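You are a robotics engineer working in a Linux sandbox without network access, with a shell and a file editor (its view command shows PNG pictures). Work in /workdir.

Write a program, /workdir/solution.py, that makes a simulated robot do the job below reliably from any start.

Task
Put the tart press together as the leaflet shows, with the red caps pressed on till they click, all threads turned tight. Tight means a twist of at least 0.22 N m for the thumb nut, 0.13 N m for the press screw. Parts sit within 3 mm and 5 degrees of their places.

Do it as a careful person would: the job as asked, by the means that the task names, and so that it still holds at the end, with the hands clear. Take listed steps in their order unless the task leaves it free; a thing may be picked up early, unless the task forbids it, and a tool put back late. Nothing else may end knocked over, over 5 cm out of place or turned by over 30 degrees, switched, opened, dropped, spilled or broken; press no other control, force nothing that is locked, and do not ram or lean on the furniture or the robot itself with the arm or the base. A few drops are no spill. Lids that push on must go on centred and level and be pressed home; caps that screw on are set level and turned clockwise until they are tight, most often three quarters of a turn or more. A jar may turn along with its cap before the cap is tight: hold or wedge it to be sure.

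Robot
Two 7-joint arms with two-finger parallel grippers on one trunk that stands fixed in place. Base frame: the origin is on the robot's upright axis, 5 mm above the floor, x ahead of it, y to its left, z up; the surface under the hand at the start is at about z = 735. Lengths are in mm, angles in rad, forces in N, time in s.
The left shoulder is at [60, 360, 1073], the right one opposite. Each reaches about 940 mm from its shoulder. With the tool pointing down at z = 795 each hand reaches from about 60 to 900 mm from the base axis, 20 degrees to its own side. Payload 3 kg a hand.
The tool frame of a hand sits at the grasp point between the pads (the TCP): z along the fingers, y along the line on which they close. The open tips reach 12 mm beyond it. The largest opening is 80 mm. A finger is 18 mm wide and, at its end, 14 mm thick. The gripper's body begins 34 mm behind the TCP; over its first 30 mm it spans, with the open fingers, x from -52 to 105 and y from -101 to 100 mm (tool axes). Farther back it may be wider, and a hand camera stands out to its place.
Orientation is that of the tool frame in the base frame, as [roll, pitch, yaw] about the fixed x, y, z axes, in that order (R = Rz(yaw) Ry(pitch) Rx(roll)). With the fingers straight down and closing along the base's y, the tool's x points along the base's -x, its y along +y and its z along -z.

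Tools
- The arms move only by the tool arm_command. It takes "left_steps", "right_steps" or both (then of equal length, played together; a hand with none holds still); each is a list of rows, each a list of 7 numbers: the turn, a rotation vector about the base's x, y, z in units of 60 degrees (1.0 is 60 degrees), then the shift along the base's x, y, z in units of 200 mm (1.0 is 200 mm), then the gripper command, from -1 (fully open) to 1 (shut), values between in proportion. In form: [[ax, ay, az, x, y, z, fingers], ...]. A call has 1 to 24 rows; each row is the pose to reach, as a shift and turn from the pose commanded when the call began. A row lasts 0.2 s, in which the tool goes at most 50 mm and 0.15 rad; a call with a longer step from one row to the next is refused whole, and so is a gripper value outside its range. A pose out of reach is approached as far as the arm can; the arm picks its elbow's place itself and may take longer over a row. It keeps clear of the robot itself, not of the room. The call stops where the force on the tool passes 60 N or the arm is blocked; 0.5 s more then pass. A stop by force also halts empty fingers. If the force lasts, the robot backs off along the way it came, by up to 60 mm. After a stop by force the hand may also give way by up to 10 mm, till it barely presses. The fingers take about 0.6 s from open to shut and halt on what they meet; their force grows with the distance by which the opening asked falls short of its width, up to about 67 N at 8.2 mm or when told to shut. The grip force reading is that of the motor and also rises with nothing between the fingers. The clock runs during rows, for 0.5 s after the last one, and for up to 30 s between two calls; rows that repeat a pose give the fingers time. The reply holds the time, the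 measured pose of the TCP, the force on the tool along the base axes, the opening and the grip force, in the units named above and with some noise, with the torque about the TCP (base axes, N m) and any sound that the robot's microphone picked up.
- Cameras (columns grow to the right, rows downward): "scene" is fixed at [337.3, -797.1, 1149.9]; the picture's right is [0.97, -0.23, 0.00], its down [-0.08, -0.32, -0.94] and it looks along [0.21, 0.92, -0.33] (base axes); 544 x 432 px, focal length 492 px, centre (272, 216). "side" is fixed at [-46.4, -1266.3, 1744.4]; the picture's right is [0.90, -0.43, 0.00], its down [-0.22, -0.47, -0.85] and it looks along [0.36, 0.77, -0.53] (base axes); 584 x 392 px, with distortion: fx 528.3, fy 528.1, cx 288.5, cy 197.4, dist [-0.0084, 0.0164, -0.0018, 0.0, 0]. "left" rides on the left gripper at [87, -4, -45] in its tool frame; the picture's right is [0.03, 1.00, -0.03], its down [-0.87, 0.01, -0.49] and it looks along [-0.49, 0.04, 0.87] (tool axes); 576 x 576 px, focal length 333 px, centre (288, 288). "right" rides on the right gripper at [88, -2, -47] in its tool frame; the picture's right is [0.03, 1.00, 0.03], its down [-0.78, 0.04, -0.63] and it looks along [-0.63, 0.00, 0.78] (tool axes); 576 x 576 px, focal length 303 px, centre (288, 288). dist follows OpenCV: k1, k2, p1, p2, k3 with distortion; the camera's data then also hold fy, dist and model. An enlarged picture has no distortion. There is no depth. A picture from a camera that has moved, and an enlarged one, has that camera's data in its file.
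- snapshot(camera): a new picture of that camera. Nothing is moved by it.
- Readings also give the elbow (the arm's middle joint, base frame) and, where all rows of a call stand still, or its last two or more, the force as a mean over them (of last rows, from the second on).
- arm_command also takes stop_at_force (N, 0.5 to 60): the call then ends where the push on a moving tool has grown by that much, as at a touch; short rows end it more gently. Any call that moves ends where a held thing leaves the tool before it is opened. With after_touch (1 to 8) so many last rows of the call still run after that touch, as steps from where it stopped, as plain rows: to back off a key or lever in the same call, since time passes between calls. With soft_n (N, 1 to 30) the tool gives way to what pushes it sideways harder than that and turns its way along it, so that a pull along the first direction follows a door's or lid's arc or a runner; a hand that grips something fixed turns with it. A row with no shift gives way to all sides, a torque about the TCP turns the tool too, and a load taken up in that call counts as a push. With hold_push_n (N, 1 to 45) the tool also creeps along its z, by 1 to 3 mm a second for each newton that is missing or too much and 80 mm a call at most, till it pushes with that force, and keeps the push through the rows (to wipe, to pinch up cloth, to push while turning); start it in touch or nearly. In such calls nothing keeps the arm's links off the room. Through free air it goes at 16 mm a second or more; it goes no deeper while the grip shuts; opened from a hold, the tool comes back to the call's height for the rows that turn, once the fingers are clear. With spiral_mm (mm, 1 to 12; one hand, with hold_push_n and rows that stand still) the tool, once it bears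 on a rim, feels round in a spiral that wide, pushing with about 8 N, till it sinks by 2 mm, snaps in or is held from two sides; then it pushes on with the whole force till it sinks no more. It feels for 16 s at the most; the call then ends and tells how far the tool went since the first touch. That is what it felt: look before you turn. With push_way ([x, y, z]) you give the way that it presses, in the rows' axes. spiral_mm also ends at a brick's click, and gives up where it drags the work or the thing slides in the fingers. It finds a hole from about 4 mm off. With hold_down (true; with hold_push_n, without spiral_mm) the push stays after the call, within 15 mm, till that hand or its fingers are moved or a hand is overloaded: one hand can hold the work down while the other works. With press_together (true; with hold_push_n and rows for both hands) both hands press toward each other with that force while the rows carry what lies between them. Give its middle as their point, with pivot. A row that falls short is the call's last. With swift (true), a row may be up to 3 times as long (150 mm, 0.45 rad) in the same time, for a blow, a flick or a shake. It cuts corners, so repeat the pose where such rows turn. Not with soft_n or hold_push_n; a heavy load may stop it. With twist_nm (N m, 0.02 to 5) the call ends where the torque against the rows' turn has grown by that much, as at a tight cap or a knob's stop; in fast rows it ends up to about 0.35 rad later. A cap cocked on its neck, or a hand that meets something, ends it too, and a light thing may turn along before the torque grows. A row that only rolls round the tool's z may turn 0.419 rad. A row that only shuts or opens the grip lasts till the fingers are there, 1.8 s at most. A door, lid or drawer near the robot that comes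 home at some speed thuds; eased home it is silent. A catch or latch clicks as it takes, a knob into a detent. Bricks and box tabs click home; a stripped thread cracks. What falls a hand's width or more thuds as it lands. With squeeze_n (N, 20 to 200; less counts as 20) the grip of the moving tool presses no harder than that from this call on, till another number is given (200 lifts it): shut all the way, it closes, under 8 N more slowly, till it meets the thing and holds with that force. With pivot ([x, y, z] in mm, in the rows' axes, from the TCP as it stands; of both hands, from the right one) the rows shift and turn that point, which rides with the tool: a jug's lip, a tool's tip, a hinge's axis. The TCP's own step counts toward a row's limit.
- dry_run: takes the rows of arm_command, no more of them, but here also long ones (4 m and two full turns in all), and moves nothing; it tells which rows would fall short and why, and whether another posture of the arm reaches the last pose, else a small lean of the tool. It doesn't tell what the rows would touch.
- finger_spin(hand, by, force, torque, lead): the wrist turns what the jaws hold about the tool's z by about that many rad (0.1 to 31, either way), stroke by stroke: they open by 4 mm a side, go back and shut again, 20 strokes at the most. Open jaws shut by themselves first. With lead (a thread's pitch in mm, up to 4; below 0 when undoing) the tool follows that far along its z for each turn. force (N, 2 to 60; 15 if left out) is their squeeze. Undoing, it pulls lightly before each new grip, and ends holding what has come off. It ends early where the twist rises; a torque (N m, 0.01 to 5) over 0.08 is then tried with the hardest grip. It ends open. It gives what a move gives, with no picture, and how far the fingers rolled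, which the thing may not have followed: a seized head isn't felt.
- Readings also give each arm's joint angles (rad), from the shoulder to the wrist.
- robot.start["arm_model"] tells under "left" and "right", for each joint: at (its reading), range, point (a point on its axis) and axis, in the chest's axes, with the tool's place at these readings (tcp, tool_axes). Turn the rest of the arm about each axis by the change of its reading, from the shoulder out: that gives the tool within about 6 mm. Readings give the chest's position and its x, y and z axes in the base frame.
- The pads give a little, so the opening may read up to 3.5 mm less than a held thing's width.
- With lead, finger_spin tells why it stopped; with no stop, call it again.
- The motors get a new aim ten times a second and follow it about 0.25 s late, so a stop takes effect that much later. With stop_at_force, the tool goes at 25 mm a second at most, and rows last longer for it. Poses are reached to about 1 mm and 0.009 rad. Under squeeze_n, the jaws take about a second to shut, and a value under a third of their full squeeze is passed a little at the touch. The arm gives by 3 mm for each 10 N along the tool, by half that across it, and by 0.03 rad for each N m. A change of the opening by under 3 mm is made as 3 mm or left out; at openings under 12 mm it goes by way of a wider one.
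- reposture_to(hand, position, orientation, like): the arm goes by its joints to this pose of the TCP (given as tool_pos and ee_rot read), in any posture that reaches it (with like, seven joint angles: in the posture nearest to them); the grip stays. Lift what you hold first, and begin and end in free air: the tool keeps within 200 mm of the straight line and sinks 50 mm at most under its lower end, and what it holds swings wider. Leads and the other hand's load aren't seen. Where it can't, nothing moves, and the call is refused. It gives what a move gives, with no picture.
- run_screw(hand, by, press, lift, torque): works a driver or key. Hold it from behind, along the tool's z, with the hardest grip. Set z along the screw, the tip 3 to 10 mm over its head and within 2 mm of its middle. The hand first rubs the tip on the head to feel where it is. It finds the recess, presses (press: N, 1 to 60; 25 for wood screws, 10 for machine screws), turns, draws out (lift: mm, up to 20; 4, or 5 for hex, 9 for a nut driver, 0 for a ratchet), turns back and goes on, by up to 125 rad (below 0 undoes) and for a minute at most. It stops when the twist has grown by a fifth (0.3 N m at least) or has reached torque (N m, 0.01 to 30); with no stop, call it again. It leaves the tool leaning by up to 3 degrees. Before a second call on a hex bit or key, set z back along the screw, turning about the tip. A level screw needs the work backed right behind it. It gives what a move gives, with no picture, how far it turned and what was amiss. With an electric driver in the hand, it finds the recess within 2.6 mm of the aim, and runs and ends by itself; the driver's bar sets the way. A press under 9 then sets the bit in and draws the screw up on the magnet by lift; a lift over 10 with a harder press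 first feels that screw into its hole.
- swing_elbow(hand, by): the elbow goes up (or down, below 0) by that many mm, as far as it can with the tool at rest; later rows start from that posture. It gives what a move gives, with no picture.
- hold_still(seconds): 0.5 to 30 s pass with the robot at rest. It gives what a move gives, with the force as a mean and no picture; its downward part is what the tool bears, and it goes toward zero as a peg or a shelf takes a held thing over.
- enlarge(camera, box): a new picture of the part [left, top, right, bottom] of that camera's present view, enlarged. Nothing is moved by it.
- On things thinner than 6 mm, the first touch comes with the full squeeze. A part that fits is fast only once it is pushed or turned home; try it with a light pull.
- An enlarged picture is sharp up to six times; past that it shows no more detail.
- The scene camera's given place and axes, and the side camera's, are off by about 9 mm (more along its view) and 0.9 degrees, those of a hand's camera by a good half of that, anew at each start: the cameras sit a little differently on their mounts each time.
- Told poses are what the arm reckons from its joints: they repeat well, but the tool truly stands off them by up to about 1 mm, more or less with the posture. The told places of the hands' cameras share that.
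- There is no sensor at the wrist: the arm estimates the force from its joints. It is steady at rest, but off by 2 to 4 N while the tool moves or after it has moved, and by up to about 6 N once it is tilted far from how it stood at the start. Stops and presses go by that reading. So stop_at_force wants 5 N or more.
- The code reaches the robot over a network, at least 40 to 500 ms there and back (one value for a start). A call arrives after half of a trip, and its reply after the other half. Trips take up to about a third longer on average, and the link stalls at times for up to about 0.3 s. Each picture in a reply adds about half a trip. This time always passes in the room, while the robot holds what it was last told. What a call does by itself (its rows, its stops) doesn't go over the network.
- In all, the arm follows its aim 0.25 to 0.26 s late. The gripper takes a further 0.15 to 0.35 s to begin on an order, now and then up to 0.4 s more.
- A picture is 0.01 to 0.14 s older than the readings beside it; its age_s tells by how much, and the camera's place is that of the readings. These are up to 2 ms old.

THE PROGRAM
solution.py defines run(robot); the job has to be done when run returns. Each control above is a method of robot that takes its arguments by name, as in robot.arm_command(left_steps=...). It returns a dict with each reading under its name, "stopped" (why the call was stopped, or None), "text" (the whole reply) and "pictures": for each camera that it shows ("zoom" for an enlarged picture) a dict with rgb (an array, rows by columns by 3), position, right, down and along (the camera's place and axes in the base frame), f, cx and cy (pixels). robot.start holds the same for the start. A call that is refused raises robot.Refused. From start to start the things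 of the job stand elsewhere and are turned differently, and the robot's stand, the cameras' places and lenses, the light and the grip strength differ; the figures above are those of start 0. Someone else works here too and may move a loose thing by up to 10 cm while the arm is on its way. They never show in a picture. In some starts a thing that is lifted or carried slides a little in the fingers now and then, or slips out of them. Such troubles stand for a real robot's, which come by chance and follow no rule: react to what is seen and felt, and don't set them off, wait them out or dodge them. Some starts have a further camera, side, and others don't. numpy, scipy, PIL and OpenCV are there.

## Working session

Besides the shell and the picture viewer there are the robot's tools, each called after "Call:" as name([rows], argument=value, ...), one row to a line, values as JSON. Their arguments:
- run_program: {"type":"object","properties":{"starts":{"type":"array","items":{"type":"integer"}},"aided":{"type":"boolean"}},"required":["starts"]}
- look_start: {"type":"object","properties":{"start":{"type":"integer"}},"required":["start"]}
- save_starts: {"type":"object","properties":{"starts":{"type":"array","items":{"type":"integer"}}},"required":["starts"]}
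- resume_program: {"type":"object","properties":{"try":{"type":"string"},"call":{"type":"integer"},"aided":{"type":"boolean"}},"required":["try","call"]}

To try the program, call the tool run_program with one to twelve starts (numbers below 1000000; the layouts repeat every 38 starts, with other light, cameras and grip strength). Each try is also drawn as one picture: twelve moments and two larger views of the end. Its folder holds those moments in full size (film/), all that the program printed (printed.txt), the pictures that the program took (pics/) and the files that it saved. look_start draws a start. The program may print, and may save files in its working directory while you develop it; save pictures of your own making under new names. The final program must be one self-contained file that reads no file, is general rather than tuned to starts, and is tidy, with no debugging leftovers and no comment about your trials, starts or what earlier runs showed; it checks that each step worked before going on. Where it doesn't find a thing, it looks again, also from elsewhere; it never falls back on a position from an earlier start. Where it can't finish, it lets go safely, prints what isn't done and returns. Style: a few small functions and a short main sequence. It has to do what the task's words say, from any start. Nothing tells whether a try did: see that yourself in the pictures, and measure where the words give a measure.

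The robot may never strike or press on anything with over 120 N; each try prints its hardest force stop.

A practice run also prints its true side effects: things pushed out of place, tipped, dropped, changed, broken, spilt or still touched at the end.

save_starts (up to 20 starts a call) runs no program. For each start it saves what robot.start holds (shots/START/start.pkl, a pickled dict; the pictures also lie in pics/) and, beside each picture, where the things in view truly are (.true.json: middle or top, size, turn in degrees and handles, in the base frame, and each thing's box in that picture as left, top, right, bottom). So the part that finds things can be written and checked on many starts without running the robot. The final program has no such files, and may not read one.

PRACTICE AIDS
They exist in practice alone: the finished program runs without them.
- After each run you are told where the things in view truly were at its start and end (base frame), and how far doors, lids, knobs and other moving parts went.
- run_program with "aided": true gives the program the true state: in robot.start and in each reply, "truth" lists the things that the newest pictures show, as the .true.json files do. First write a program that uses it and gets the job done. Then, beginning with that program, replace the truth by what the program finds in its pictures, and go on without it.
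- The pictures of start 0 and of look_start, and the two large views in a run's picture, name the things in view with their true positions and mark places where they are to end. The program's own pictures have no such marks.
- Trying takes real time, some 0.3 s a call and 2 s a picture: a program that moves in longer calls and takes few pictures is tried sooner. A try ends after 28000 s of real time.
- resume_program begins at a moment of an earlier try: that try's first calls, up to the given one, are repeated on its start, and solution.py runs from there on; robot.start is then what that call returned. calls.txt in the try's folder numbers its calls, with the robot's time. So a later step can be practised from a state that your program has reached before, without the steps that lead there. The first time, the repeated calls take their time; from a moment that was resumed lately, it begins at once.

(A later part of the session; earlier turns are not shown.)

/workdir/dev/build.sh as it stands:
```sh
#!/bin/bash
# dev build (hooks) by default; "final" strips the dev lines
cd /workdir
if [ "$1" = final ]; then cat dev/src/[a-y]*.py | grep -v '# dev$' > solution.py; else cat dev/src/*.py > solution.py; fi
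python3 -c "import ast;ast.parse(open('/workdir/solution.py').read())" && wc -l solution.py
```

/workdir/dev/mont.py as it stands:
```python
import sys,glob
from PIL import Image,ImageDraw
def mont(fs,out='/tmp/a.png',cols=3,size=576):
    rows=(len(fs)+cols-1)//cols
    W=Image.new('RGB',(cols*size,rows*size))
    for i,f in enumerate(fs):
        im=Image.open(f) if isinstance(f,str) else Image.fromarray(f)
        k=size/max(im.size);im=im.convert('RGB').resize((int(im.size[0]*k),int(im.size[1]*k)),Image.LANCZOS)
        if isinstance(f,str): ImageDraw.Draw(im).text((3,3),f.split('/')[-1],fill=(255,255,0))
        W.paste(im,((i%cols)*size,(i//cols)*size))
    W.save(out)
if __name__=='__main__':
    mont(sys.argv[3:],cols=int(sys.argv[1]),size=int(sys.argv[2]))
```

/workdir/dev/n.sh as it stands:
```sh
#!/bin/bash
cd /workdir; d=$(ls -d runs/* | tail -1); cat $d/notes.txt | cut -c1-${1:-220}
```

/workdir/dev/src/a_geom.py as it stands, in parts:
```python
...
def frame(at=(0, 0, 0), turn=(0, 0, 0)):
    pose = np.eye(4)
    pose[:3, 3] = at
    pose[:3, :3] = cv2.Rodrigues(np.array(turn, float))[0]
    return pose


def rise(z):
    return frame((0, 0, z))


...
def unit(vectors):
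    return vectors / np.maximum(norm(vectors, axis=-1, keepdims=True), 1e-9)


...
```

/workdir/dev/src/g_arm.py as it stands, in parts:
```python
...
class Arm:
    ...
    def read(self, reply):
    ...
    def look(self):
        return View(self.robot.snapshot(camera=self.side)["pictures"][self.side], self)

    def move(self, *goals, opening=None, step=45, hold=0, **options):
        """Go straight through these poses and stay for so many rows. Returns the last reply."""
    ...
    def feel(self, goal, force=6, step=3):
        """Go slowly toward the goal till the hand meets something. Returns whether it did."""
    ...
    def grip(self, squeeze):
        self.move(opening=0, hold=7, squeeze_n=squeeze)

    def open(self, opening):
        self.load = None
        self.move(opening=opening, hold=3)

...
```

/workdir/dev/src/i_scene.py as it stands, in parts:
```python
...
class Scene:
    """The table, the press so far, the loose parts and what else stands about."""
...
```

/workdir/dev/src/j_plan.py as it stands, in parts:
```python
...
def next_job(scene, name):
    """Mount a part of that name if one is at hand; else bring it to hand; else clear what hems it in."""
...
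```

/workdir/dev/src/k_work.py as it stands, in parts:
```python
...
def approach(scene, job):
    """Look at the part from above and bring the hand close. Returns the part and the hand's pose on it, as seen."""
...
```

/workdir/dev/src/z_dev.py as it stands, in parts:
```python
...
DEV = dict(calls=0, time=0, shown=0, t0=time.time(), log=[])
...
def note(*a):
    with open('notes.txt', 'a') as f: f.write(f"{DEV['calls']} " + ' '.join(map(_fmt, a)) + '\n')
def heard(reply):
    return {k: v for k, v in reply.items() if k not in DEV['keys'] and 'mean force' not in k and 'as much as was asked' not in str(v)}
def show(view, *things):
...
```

```bash
cd /workdir; for s in 1 4 5; do echo "--- $s"; tail -9 runs/027_start$s/notes.txt | cut -c1-200; tail -3 runs/027_start$s/calls.txt | cut -c1-300; done; echo --- 2; grep -v "travel\|== keep" runs/027_start2/notes.txt | cut -c1-150 | tail -n +6
```

```text
--- 1
64 mount die left 2.72 [598.24 405.37 749.30] [-1.00 0.00 -0.00] [558.45 66.37 789.95] [-0.55 0.84 -0.00]
64   travel 80.00
68   loose die [0.38 0.05 -0.22] 0.81
71   held die [0.14 0.00 0.23] [-0.01 10.15 0.00] 0.07 0.14 
71   TROUBLE <run_path>.Trouble: the die is not between the fingers
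72   travel 80.00
82   travel 80.00
85   travel 80.00
88 == end sim 175.70 real 151.12
85 173.7 s arm_command
86 174.7 s reposture_to
87 175.7 s arm_command
--- 4
167   travel 140.00
169    * reposture_to {'stopped (left hand)': 'the held thing left the tool; the commanded pose is now the measured one'}
169    move left [-383.15 -31.25 0.63] [0.64 1.94 1092.65] [0.60 -0.20 1.20]
169   posture [-0.01 0.78 -0.20 1.41 0.16 0.97 -0.24] ([[ 0.49  0.31 -0.09  2.18  0.04  0.65  1.46]] [0.14])
169   TROUBLE <run_path>.Trouble: the left arm did not get where it was sent
170   travel 80.00
180   travel 80.00
183   travel 80.00
186 == end sim 342.60 real 276.91
183 340.7 s arm_command
184 341.7 s reposture_to
185 342.6 s arm_command
--- 5
162 == keep plunger sim 303.60 real 251.62
162 mount plunger right 3.48 [839.91 -206.31 732.85] [-1.00 -0.00 -0.00] [626.63 -31.53 791.68] [-0.44 -0.90 -0.00]
162   travel 80.00
166   loose plunger [0.45 1.24 -0.02] 0.01
166   TROUBLE <run_path>.Trouble: the plunger is not where it was
167   travel 80.00
177   travel 80.00
180   travel 80.00
183 == end sim 336.40 real 269.33
180 334.4 s arm_command
181 335.4 s reposture_to
182 336.4 s arm_command
--- 2
64 mount die left 2.70 [434.08 148.59 742.10] [-1.00 0.00 0.00] [604.71 85.10 782.64] [-0.59 0.81 -0.00]
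68   loose die [-0.20 0.01 -0.05] 0.77
71   held die [0.08 -0.09 0.04] [0.06 2.47 -0.00] 0.75 0.78 
72   gripped -0.41 [-0.10 0.30 1.00]
77   held die [-0.19 0.18 -0.21] [-0.20 3.86 0.00] 0.74 0.74 
77   base [-0.30 0.18 -0.30] 0.31 0.72
80   down die True [0.00 0.00] [0.78 -0.65 0.63] [1.60 1.60 -1.10]
83   base [0.07 0.06 0.27] 0.81 0.82
83   seated die [0.01 0.06 0.24] [-1.20 4.54] 0.83
83 mount die right 3.17 [847.92 -316.67 742.10] [-0.87 0.50 -0.00] [614.20 -8.63 782.61] [-0.41 -0.91 0.00]
90   loose die [0.14 -0.12 0.07] 0.73
93   held die [0.20 -0.01 -0.00] [-0.20 3.63 -0.00] 0.68 0.75 
94   gripped -1.51 [-1.00 -2.80 -0.10]
99   held die [0.22 -0.22 0.22] [0.01 3.76 -0.00] 0.79 0.79 
99   base [-0.18 -0.49 -0.05] -2.10 0.75
102   down die True [0.00 0.00] [0.71 0.56 0.36] [0.40 -1.00 0.40]
105   base [-0.07 0.08 0.01] -0.77 0.81
105   seated die [-0.21 -0.24 0.42] [-3.89 -0.20] 0.86
105 mount tin left 2.69 [528.47 292.73 742.10] [-1.00 -0.00 0.00] [604.31 84.95 793.39] [-0.58 0.81 -0.00]
112   loose tin [-0.34 0.03 -0.06] 0.72
115   held tin [-0.22 0.08 0.16] [-0.06 -3.13 0.00] 0.68 0.70 
116   gripped -0.14 [0.40 2.00 -0.10]
121   held tin [-0.44 -0.10 -0.50] [0.18 -8.32 0.00] 0.77 0.78 
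121   base [0.23 0.44 -0.10] 1.43 0.70
124   down tin True [0.00 0.00] [0.96 -0.37 -0.53] [1.10 1.00 -0.50]
127   base [-0.06 -0.10 0.15] 0.61 0.82
127   seated tin [-0.12 0.04 -0.97] [-2.74 7.73] 0.75
127 move tin right 8.04 [910.34 -249.72 742.10] [-0.93 -0.16 -0.34] [378.62 -41.97 766.96] [-0.54 -0.77 -0.34]
134   loose tin [0.40 0.22 0.04] 0.71
137   held tin [0.15 0.02 -0.15] [-0.08 -1.95 0.03] 0.55 0.57 
138   gripped -0.54 [-0.30 -1.20 -0.20]
143   held tin [0.14 0.13 -0.09] [-0.20 10.99 0.08] 0.73 0.78 
145   set down True [0.12 0.19 0.29]
148   loose tin [-0.48 0.76 0.06] 0.69
148 mount tin right 2.39 [379.52 -39.24 742.16] [-1.00 0.00 -0.00] [614.07 -8.70 793.44] [-0.41 -0.91 0.00]
152   loose tin [-0.23 -0.58 -0.01] 0.68
155   held tin [-0.10 -0.15 -0.01] [0.09 -4.91 0.00] 0.66 0.66 
156   gripped -0.14 [1.30 -1.50 0.20]
161   held tin [-0.02 0.19 0.40] [-0.23 7.03 -0.00] 0.68 0.66 
161   base [-0.18 -0.39 -0.30] -1.11 0.73
164   down tin True [0.00 0.00] [-0.05 0.02 -0.29] [1.20 -1.30 2.10]
167   base [0.05 0.20 0.12] -0.75 0.82
167   seated tin [0.14 0.09 -0.51] [-1.83 -5.11] 0.68
167 mount plunger right 2.43 [545.09 -141.86 742.10] [-0.98 0.17 -0.00] [604.34 85.10 805.07] [-0.58 0.81 -0.00]
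171   loose plunger [0.29 -0.16 0.12] 0.63
174   held plunger [1.11 -0.02 -0.04] [0.01 10.30 -0.00] 0.55 0.56 
175   gripped -0.35 [0.60 -0.70 0.30]
180   held plunger [0.87 -0.05 0.08] [-0.14 7.41 0.00] 0.55 0.55 
180   base [0.10 0.69 -0.05] 2.57 0.76
183   down plunger True [0.00 0.00] [0.62 0.69 0.09] [0.20 -1.80 0.60]
186   base [0.06 -0.08 0.11] -0.53 0.80
186   seated plunger [0.18 -0.17 0.70] [-0.38 -4.60] 0.62
186 mount plunger left 2.85 [772.90 247.55 742.10] [-1.00 -0.00 -0.00] [614.11 -8.27 805.13] [-0.41 -0.91 0.00]
193   loose plunger [-0.61 0.11 0.13] 0.62
196   held plunger [0.42 -0.02 -0.10] [0.05 7.13 0.00] 0.48 0.48 
197   gripped -0.75 [-2.10 1.80 0.90]
202   held plunger [0.75 -0.17 -0.24] [-0.33 5.65 0.00] 0.64 0.67 
202   base [0.19 -1.17 -0.26] -0.07 0.83
205   down plunger True [0.00 0.00] [0.54 -0.87 0.15] [-0.20 1.20 0.50]
208   base [0.00 0.06 0.04] -0.59 0.82
208   seated plunger [0.07 0.28 0.85] [-2.28 1.25] 0.61
208 mount sleeve right 4.62 [683.11 -159.67 742.10] [-1.00 -0.00 -0.00] [620.00 -65.18 851.47] [-1.00 -0.02 -0.00]
215   loose sleeve [0.05 -0.09 -0.13] 0.95
218   held sleeve [-0.49 -0.02 0.11] [0.25 -7.74 0.00] 0.90 0.89 
219   gripped -1.69 [0.10 -1.80 0.00]
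224   held sleeve [-0.14 0.00 -0.13] [0.05 5.23 0.00] 0.89 0.90 
224   base [-0.06 0.14 0.66] -0.29 0.77
228   down sleeve False [0.00 0.00] [0.67 -0.03 1.26] [4.60 -2.70 0.70]
231   base [-0.00 0.28 -0.19] -0.51 0.74
231   seated sleeve [-0.01 -0.34 1.20] [-6.60 5.44] 0.82
231 mount sleeve left 4.69 [779.01 488.47 742.10] [-1.00 -0.09 -0.00] [598.91 140.83 851.95] [-1.00 -0.01 -0.00]
238   loose sleeve [-0.03 0.03 -0.12] 0.94
241   held sleeve [0.26 -0.09 0.01] [0.03 10.53 -0.00] 0.91 0.92 
242   gripped -0.89 [1.00 1.80 0.20]
247   held sleeve [-0.36 0.05 0.29] [-0.07 -1.29 0.00] 0.95 0.95 
247   base [0.13 0.53 -0.05] 0.27 0.79
251   down sleeve False [0.00 0.00] [0.38 0.08 0.98] [1.90 0.50 2.30]
254   base [-0.03 -0.10 -0.15] 0.65 0.73
254   seated sleeve [0.01 -0.24 0.16] [-6.35 0.84] 0.81
254 mount ram bar right 3.28 [767.62 -47.75 742.10] [-0.19 0.92 0.34] [609.72 36.07 821.32] [-0.10 0.93 0.34]
261   base [0.23 -0.39 0.12] 0.18 0.79
265   loose ram bar [0.01 -0.10 0.17] 0.90
268   held ram bar [-0.08 -0.07 -0.11] [0.05 -1.61 -0.38] 0.86 0.86 
269   gripped -0.06 [-0.70 -1.60 0.00]
274   held ram bar [-0.15 0.28 0.21] [0.03 0.28 0.11] 0.80 0.80 
278   down ram bar True [0.00 0.00] [0.13 -0.11 0.12] [0.70 -1.60 -0.90]
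281   base [-0.17 -0.06 -0.12] 0.50 0.79
281   seated ram bar [0.12 -0.23 0.44] [-0.51 0.15] 0.84
281 mount bush right 4.36 [583.23 -178.14 742.10] [-0.94 -0.34 0.00] [620.17 -64.77 851.74] [-1.00 -0.02 -0.00]
285   loose bush [0.09 0.09 -0.05] 0.78
288   held bush [-0.12 0.05 -0.23] [0.03 8.52 0.00] 0.68 0.72 
289   gripped -1.07 [-0.70 -0.90 -0.40]
294   held bush [-0.27 0.01 0.07] [0.03 1.24 -0.00] 0.81 0.84 
294   base [-0.11 -0.20 0.08] 1.00 0.70
297   down bush False [0.00 0.00] [0.20 0.22 0.32] [1.30 -1.60 -1.70]
300   base [0.14 0.10 -0.27] -0.42 0.72
300   seated bush [-0.03 -0.06 5.60] [1.12 3.16] 0.74
304   base [0.12 -0.23 0.16] -1.00 0.76
305   pressed bush 4.03 [1.57 -0.26 1.02] [1.20 -4.00 3.90]
307   base [-0.08 0.12 0.04] -0.35 0.79
307   seated bush [0.11 -0.20 0.59] [1.10 4.36] 0.90
307 mount bush right 4.50 [421.44 -121.23 742.10] [-1.00 -0.00 0.00] [599.04 140.58 851.75] [-1.00 -0.02 -0.00]
311   loose bush [0.16 0.09 -0.04] 0.81
314   held bush [0.04 -0.13 0.01] [-0.06 7.59 0.00] 0.75 0.75 
315   gripped -1.47 [0.90 -2.10 -0.40]
320   held bush [-0.31 0.01 -0.12] [-0.03 -0.01 0.00] 0.81 0.80 
320   base [-0.10 0.88 0.24] 1.53 0.68
323   down bush False [0.00 0.00] [0.28 -0.10 -0.09] [-1.20 -1.90 -0.90]
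326   base [-0.02 0.13 0.03] 0.46 0.70
326   seated bush [0.09 -0.04 3.26] [0.04 1.35] 0.79
330   base [0.10 0.04 0.64] 0.16 0.70
331   pressed bush 3.95 [1.41 -0.22 0.08] [-1.10 -3.30 5.50]
333   base [0.11 0.00 0.46] -0.54 0.76
333   seated bush [0.00 0.04 1.97] [-0.71 1.67] 0.85
333 mount cap left 2.71 [485.80 112.56 742.10] [-1.00 -0.00 0.00] [604.79 85.82 835.08] [-0.66 0.76 -0.00]
340   loose cap [-0.17 0.26 -0.05] 0.87
343   held cap [-0.14 -0.16 -0.04] [-0.01 -3.56 -0.00] 0.77 0.76 
344   gripped -1.15 [-0.70 0.20 0.60]
349   held cap [-0.10 -0.08 0.14] [-0.05 -0.97 -0.00] 0.76 0.72 
349   base [-0.54 -0.56 -0.84] -0.79 0.74
352   down cap True [0.00 0.00] [0.71 -0.10 1.34] [0.30 0.50 0.80]
355   base [0.20 0.09 -0.19] -0.26 0.78
355   seated cap [0.01 -0.15 1.64] [-1.50 -0.65] 0.81
359   base [0.13 -0.02 -0.27] 0.10 0.73
360    * arm_command {'heard': 'snap'}
361    * arm_command {'stops so far': '1, the hardest at 68 N', 'stopped in row 4 (left hand)': 'the force on the tool passed its limit at 68 N (the r
361    move left [-3.20 0.69 -35.95] [-3.58 -5.01 3.92] [-2.30 0.50 7.80]
361   pressed cap 0.97 [2.78 -1.73 0.95] [-2.30 0.50 7.80]
362    * arm_command {'stops so far': '1, the hardest at 68 N'}
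363   base [0.06 0.10 -0.00] -0.70 0.80
363   seated cap [0.31 -0.49 1.98] [-0.98 1.27] 0.82
363 mount cap right 2.86 [755.07 -355.11 742.10] [-1.00 0.09 -0.00] [614.36 -8.55 833.77] [-0.49 -0.87 -0.00]
364    * arm_command {'stops so far': '1, the hardest at 68 N'}
365    * reposture_to {'stops so far': '1, the hardest at 68 N'}
366    * arm_command {'stops so far': '1, the hardest at 68 N'}
367    * arm_command {'stops so far': '1, the hardest at 68 N'}
368    * reposture_to {'stops so far': '1, the hardest at 68 N'}
369    * arm_command {'stops so far': '1, the hardest at 68 N'}
370   loose cap [-0.19 0.25 -0.06] 0.80
371    * arm_command {'stops so far': '1, the hardest at 68 N'}
372    * arm_command {'stops so far': '1, the hardest at 68 N'}
373   held cap [-0.10 -0.12 0.06] [0.01 -0.56 0.00] 0.72 0.75 
374    * arm_command {'stops so far': '1, the hardest at 68 N'}
374   gripped -1.55 [-0.90 -1.40 1.40]
375    * arm_command {'stops so far': '1, the hardest at 68 N'}
376    * arm_command {'stops so far': '1, the hardest at 68 N'}
377    * reposture_to {'stops so far': '1, the hardest at 68 N'}
378    * arm_command {'stops so far': '1, the hardest at 68 N'}
379   held cap [-0.31 0.10 0.01] [0.07 -4.10 0.00] 0.82 0.84 
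379   base [-0.49 -0.36 -0.12] -0.68 0.70
380    * arm_command {'stops so far': '1, the hardest at 68 N'}
381    * arm_command {'stops so far': '1, the hardest at 68 N'}
382    * arm_command {'stops so far': '1, the hardest at 68 N'}
382   down cap True [0.00 0.00] [0.83 -0.24 2.05] [1.10 -0.90 1.20]
383    * arm_command {'stops so far': '1, the hardest at 68 N'}
384    * arm_command {'stops so far': '1, the hardest at 68 N'}
385   base [0.05 -0.03 0.09] -0.14 0.69
385   seated cap [0.11 -0.01 1.41] [-3.84 -2.43] 0.84
386    * arm_command {'stops so far': '1, the hardest at 68 N'}
387    * reposture_to {'stops so far': '1, the hardest at 68 N'}
388    * arm_command {'stops so far': '1, the hardest at 68 N'}
389   base [0.47 0.07 -0.10] 0.36 0.80
390    * arm_command {'heard': 'snap', 'stops so far': '1, the hardest at 68 N'}
391    * arm_command {'stops so far': '2, the hardest at 68 N', 'stopped in row 4 (right hand)': 'the force on the tool passed its limit at 66 N (the 
391    move right [-0.80 4.37 -36.08] [-10.59 -2.00 0.75] [-0.20 -2.70 4.80]
391   pressed cap 0.97 [3.62 2.58 1.08] [-0.20 -2.70 4.80]
392    * arm_command {'stops so far': '2, the hardest at 68 N'}
393   base [-0.01 0.04 0.26] 0.10 0.81
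393   seated cap [0.25 -0.47 1.63] [-3.30 -0.35] 0.81
393 mount pad right 2.16 [447.18 6.44 742.10] [-1.00 0.00 -0.00] [609.56 38.16 831.44] [-0.72 0.70 -0.00]
394    * arm_command {'stops so far': '2, the hardest at 68 N'}
395    * reposture_to {'stops so far': '2, the hardest at 68 N'}
396    * arm_command {'stops so far': '2, the hardest at 68 N'}
397   loose pad [-0.27 0.41 -0.03] 0.88
398    * arm_command {'stops so far': '2, the hardest at 68 N'}
399    * arm_command {'stops so far': '2, the hardest at 68 N'}
400   held pad [0.03 -0.11 -0.08] [-0.03 0.31 -0.00] 0.76 0.81 
401    * arm_command {'stops so far': '2, the hardest at 68 N'}
401   gripped -1.22 [1.20 -1.60 -0.80]
402    * arm_command {'stops so far': '2, the hardest at 68 N'}
403    * arm_command {'stops so far': '2, the hardest at 68 N'}
404    * reposture_to {'stops so far': '2, the hardest at 68 N'}
405    * arm_command {'stops so far': '2, the hardest at 68 N'}
406   held pad [-0.20 0.11 0.05] [0.05 1.72 0.00] 0.61 0.65 
406   base [-0.16 0.09 -0.20] 1.55 0.80
407    * arm_command {'stops so far': '2, the hardest at 68 N'}
408    * arm_command {'stops so far': '2, the hardest at 68 N'}
409    * arm_command {'stops so far': '2, the hardest at 68 N'}
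409   down pad True [0.00 0.00] [-0.03 -0.04 0.41] [-0.40 -0.80 1.00]
410    * arm_command {'stops so far': '2, the hardest at 68 N'}
411    * arm_command {'stops so far': '2, the hardest at 68 N'}
412   base [0.08 -0.01 0.05] -0.81 0.72
412   seated pad [0.12 -0.20 0.28] [-0.15 -1.32] 0.87
413    * arm_command {'stops so far': '2, the hardest at 68 N'}
414    * reposture_to {'stops so far': '2, the hardest at 68 N'}
415    * arm_command {'stops so far': '2, the hardest at 68 N'}
416   base [-0.18 0.10 -0.11] -0.48 0.70
417    * arm_command {'stops so far': '2, the hardest at 68 N'}
418    * arm_command {'stops so far': '3, the hardest at 68 N', 'stopped in row 4 (right hand)': 'the force on the tool passed its limit at 66 N (the 
418    move right [-1.85 1.98 -35.76] [-5.59 -5.00 -0.83] [-1.90 -3.60 7.90]
418   pressed pad 0.96 [2.50 1.05 0.76] [-1.90 -3.60 7.90]
419    * arm_command {'stops so far': '3, the hardest at 68 N'}
420   base [-0.08 -0.04 0.09] 0.03 0.75
420   seated pad [0.47 -0.35 0.82] [3.99 -0.32] 0.82
420 slide bridge left 5.98 [672.70 130.61 742.10] [0.97 0.17 -0.20] [727.27 175.05 767.26] [0.97 0.10 -0.20]
421    * arm_command {'stops so far': '3, the hardest at 68 N'}
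422    * reposture_to {'stops so far': '3, the hardest at 68 N'}
423    * arm_command {'stops so far': '3, the hardest at 68 N'}
424    * arm_command {'stops so far': '3, the hardest at 68 N'}
425    * reposture_to {'stops so far': '3, the hardest at 68 N'}
426    * arm_command {'stops so far': '3, the hardest at 68 N'}
427   loose bridge [-0.74 -0.03 0.15] 0.87
428    * arm_command {'stops so far': '3, the hardest at 68 N'}
429    * arm_command {'stops so far': '3, the hardest at 68 N'}
430    * arm_command {'stops so far': '3, the hardest at 68 N'}
431    * arm_command {'stops so far': '3, the hardest at 68 N'}
432    * arm_command {'stops so far': '3, the hardest at 68 N'}
433   loose bridge [-2.64 -1.28 0.06] 0.10
433   TROUBLE <run_path>.Trouble: the bridge is not where it was
434    * arm_command {'stops so far': '3, the hardest at 68 N'}
435    * arm_command {'stops so far': '3, the hardest at 68 N'}
436    * reposture_to {'stops so far': '3, the hardest at 68 N'}
437    * arm_command {'stops so far': '3, the hardest at 68 N'}
438    * reposture_to {'stops so far': '3, the hardest at 68 N'}
439    * arm_command {'stops so far': '3, the hardest at 68 N'}
441    * reposture_to {'stops so far': '3, the hardest at 68 N'}
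442    * arm_command {'stops so far': '3, the hardest at 68 N'}
445    * arm_command {'stops so far': '3, the hardest at 68 N'}
446    * reposture_to {'stops so far': '3, the hardest at 68 N'}
447    * arm_command {'stops so far': '3, the hardest at 68 N'}
448    * arm_command {'stops so far': '3, the hardest at 68 N'}
449    * reposture_to {'stops so far': '3, the hardest at 68 N'}
450    * arm_command {'stops so far': '3, the hardest at 68 N'}
450 == end sim 724.10 real 608.55
```

```bash
cd /workdir
python3 - <<'E'
p='/workdir/dev/src/z_dev.py'; s=open(p).read()
s=s.replace("'mean force' not in k and","'mean force' not in k and 'stops so far' not in k and")
open(p,'w').write(s)
E
python3 dev/mont.py 3 500 runs/027_start2/o427*.jpg runs/027_start2/o433*.jpg runs/027_start2/film/11*.png; echo /workdir/runs/027_start2/s420.pkl > dev/resume.txt
cat > dev/exp.py <<'E'
def _run(robot):
    scene = Scene([Arm(robot, "left"), Arm(robot, "right")])
    job = next_job(scene, 'bridge')
    arm, (bar, pose) = job.arm, approach(scene, job)
    def tr(): arm.look(); return [t['centre'] for t in DEV['truth'] if 'bridge' in t['name']]
    note(tr())
    arm.feel(rise(-4) @ pose); note('touch', (arm.pose - pose)[:3, 3], arm.force)
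    way = unit((job.leave - job.take)[:3, 3])
    for dz in (2.5, 2.5, 4, 5):
        arm.move(rise(-dz) @ arm.aim, hold=2); f = arm.force
        arm.move(frame(way * 12) @ arm.aim, step=6, hold=2)
        note(dz, f, arm.force, (arm.pose - pose)[:3, 3], tr())
    arm.move(rise(13) @ arm.aim); arm.grip(40); note('grip', arm.opening)
    arm.move(frame(way * 20) @ arm.aim, step=6, hold=2)
    note(arm.force, (arm.pose - pose)[:3, 3], tr())
E
dev/build.sh
```

```text
1420 solution.py
```

View /tmp/a.png

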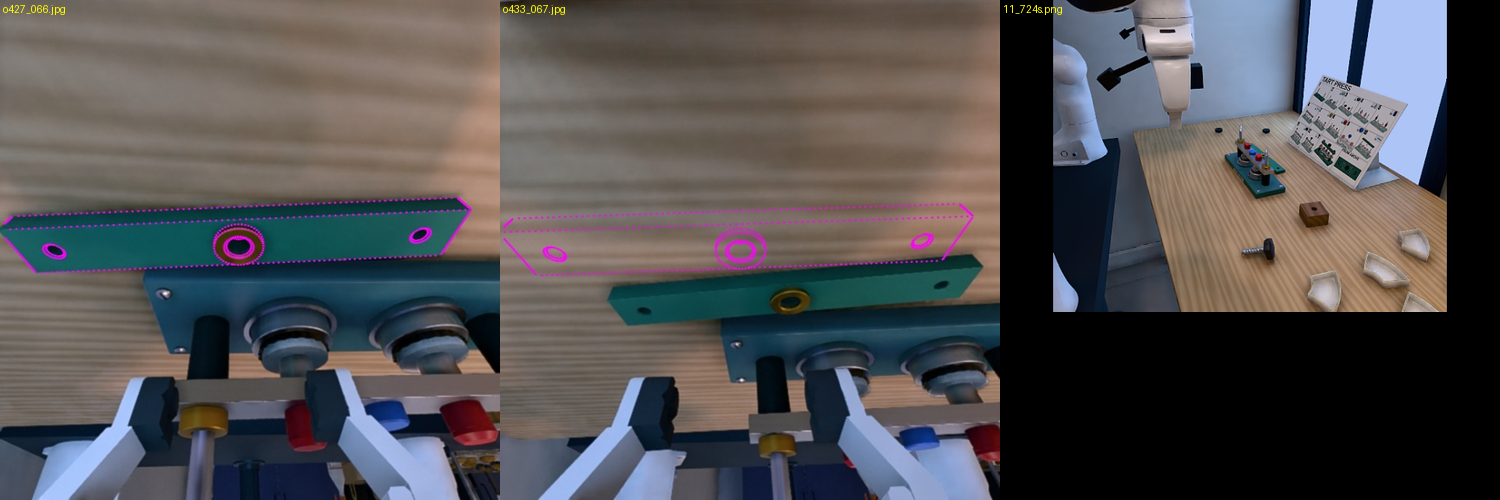

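Call:
resume_program(try="027_start2", call=420, aided=true)

```text
start 2: the program ran to its end; ended at 711 s after 26 calls; force stops 5, the hardest at 68 N; side effects: the hand isn't clear of press bridge; picture: runs/028_start2/film.png
truly, at the start (base frame, mm): press die middle [847.0, -317.0, 751.0], turned -31.0 degrees; fluted tart tin middle [910.0, -250.0, 751.0], turned -113.0 degrees; press plunger middle [772.0, 248.0, 771.0], turned -74.0 degrees; stop sleeve middle [778.0, 489.0, 764.0], turned 162.0 degrees; guide bush middle [421.0, -121.0, 752.0], turned 105.0 degrees; press die middle [433.0, 149.0, 751.0], turned -145.0 degrees; fluted tart tin middle [528.0, 293.0, 751.0], turned -114.0 degrees; press plunger middle [545.0, -142.0, 771.0], turned -79.0 degrees; stop sleeve middle [683.0, -160.0, 764.0], turned 145.0 degrees; guide bush middle [583.0, -178.0, 752.0], turned 152.0 degrees; ram bar middle [767.0, -48.0, 748.0], turned -78.0 degrees; thrust pad middle [447.0, 7.0, 751.0], turned 129.0 degrees; press bridge middle [672.0, 131.0, 750.0], turned -80.0 degrees; plunger cap middle [485.0, 113.0, 751.0], turned 116.0 degrees; thumb nut middle [580.0, 438.0, 750.0], turned 152.0 degrees; plunger cap middle [754.0, -355.0, 751.0], turned 33.0 degrees
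truly, at the end (base frame, mm): press die middle [615.0, -9.0, 771.0], turned 65.0 degrees; fluted tart tin middle [615.0, -9.0, 776.0], turned -2.0 degrees; press plunger middle [615.0, -9.0, 800.0], turned -8.0 degrees; stop sleeve middle [598.0, 141.0, 784.0], turned 158.0 degrees; guide bush middle [599.0, 142.0, 817.0], turned 106.0 degrees; press die middle [605.0, 86.0, 771.0], turned 161.0 degrees; fluted tart tin middle [605.0, 86.0, 776.0], turned -168.0 degrees; press plunger middle [606.0, 86.0, 800.0], turned -122.0 degrees; stop sleeve middle [620.0, -65.0, 784.0], turned 144.0 degrees; guide bush middle [620.0, -65.0, 817.0], turned 134.0 degrees; ram bar middle [610.0, 39.0, 812.0], turned -84.0 degrees; thrust pad middle [610.0, 39.0, 819.0], turned 85.0 degrees; press bridge middle [687.0, 139.0, 750.0], turned -82.0 degrees; plunger cap middle [606.0, 86.0, 827.0], turned 68.0 degrees; thumb nut middle [580.0, 438.0, 750.0], turned 152.0 degrees; plunger cap middle [615.0, -9.0, 827.0], turned 98.0 degrees
```

```bash
cd /workdir; dev/n.sh 200
```

```text
420   travel 80.00
423   travel 80.00
427   loose bridge [-0.83 0.03 0.17] 0.87
429 ((672.00 131.00 750.00))
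430 touch [-0.20 0.01 0.37] [0.70 0.60 0.40]
433 2.50 [-1.20 1.10 4.10] [-4.50 -0.70 7.60] [9.30 6.01 0.17] ((675.00 132.00 750.00))
436 2.50 [-7.20 0.30 11.90] [-7.50 -1.30 10.80] [18.80 13.11 0.47] ((679.00 134.00 750.00))
438    * arm_command {'stopped in row 3 (left hand)': 'the force on the tool passed its limit at 60 N (the readings are from after the stop); the commanded pose is now the measured one'}
438    move left [-7.55 5.39 -7.96] [0.97 -0.00 -3.07] [-0.80 0.80 0.30]
439 4 [-8.20 0.10 19.40] [-0.80 0.80 0.30] [23.90 15.41 0.67] ((681.00 135.00 750.00))
441    * arm_command {'stopped in row 4 (left hand)': 'the force on the tool passed its limit at 60 N (the readings are from after the stop); the commanded pose is now the measured one'}
441    move left [-0.82 1.65 -3.71] [6.20 -1.02 -3.91] [-0.10 0.80 -0.80]
442 5 [-4.00 1.70 7.20] [-0.10 0.80 -0.80] [33.70 21.01 -0.53] ((687.00 139.00 750.00))
444 grip 0.00
446 [-2.00 0.30 -2.50] [49.40 33.61 12.67] ((687.00 139.00 750.00))
446 == end sim 711.00 real 508.72
```

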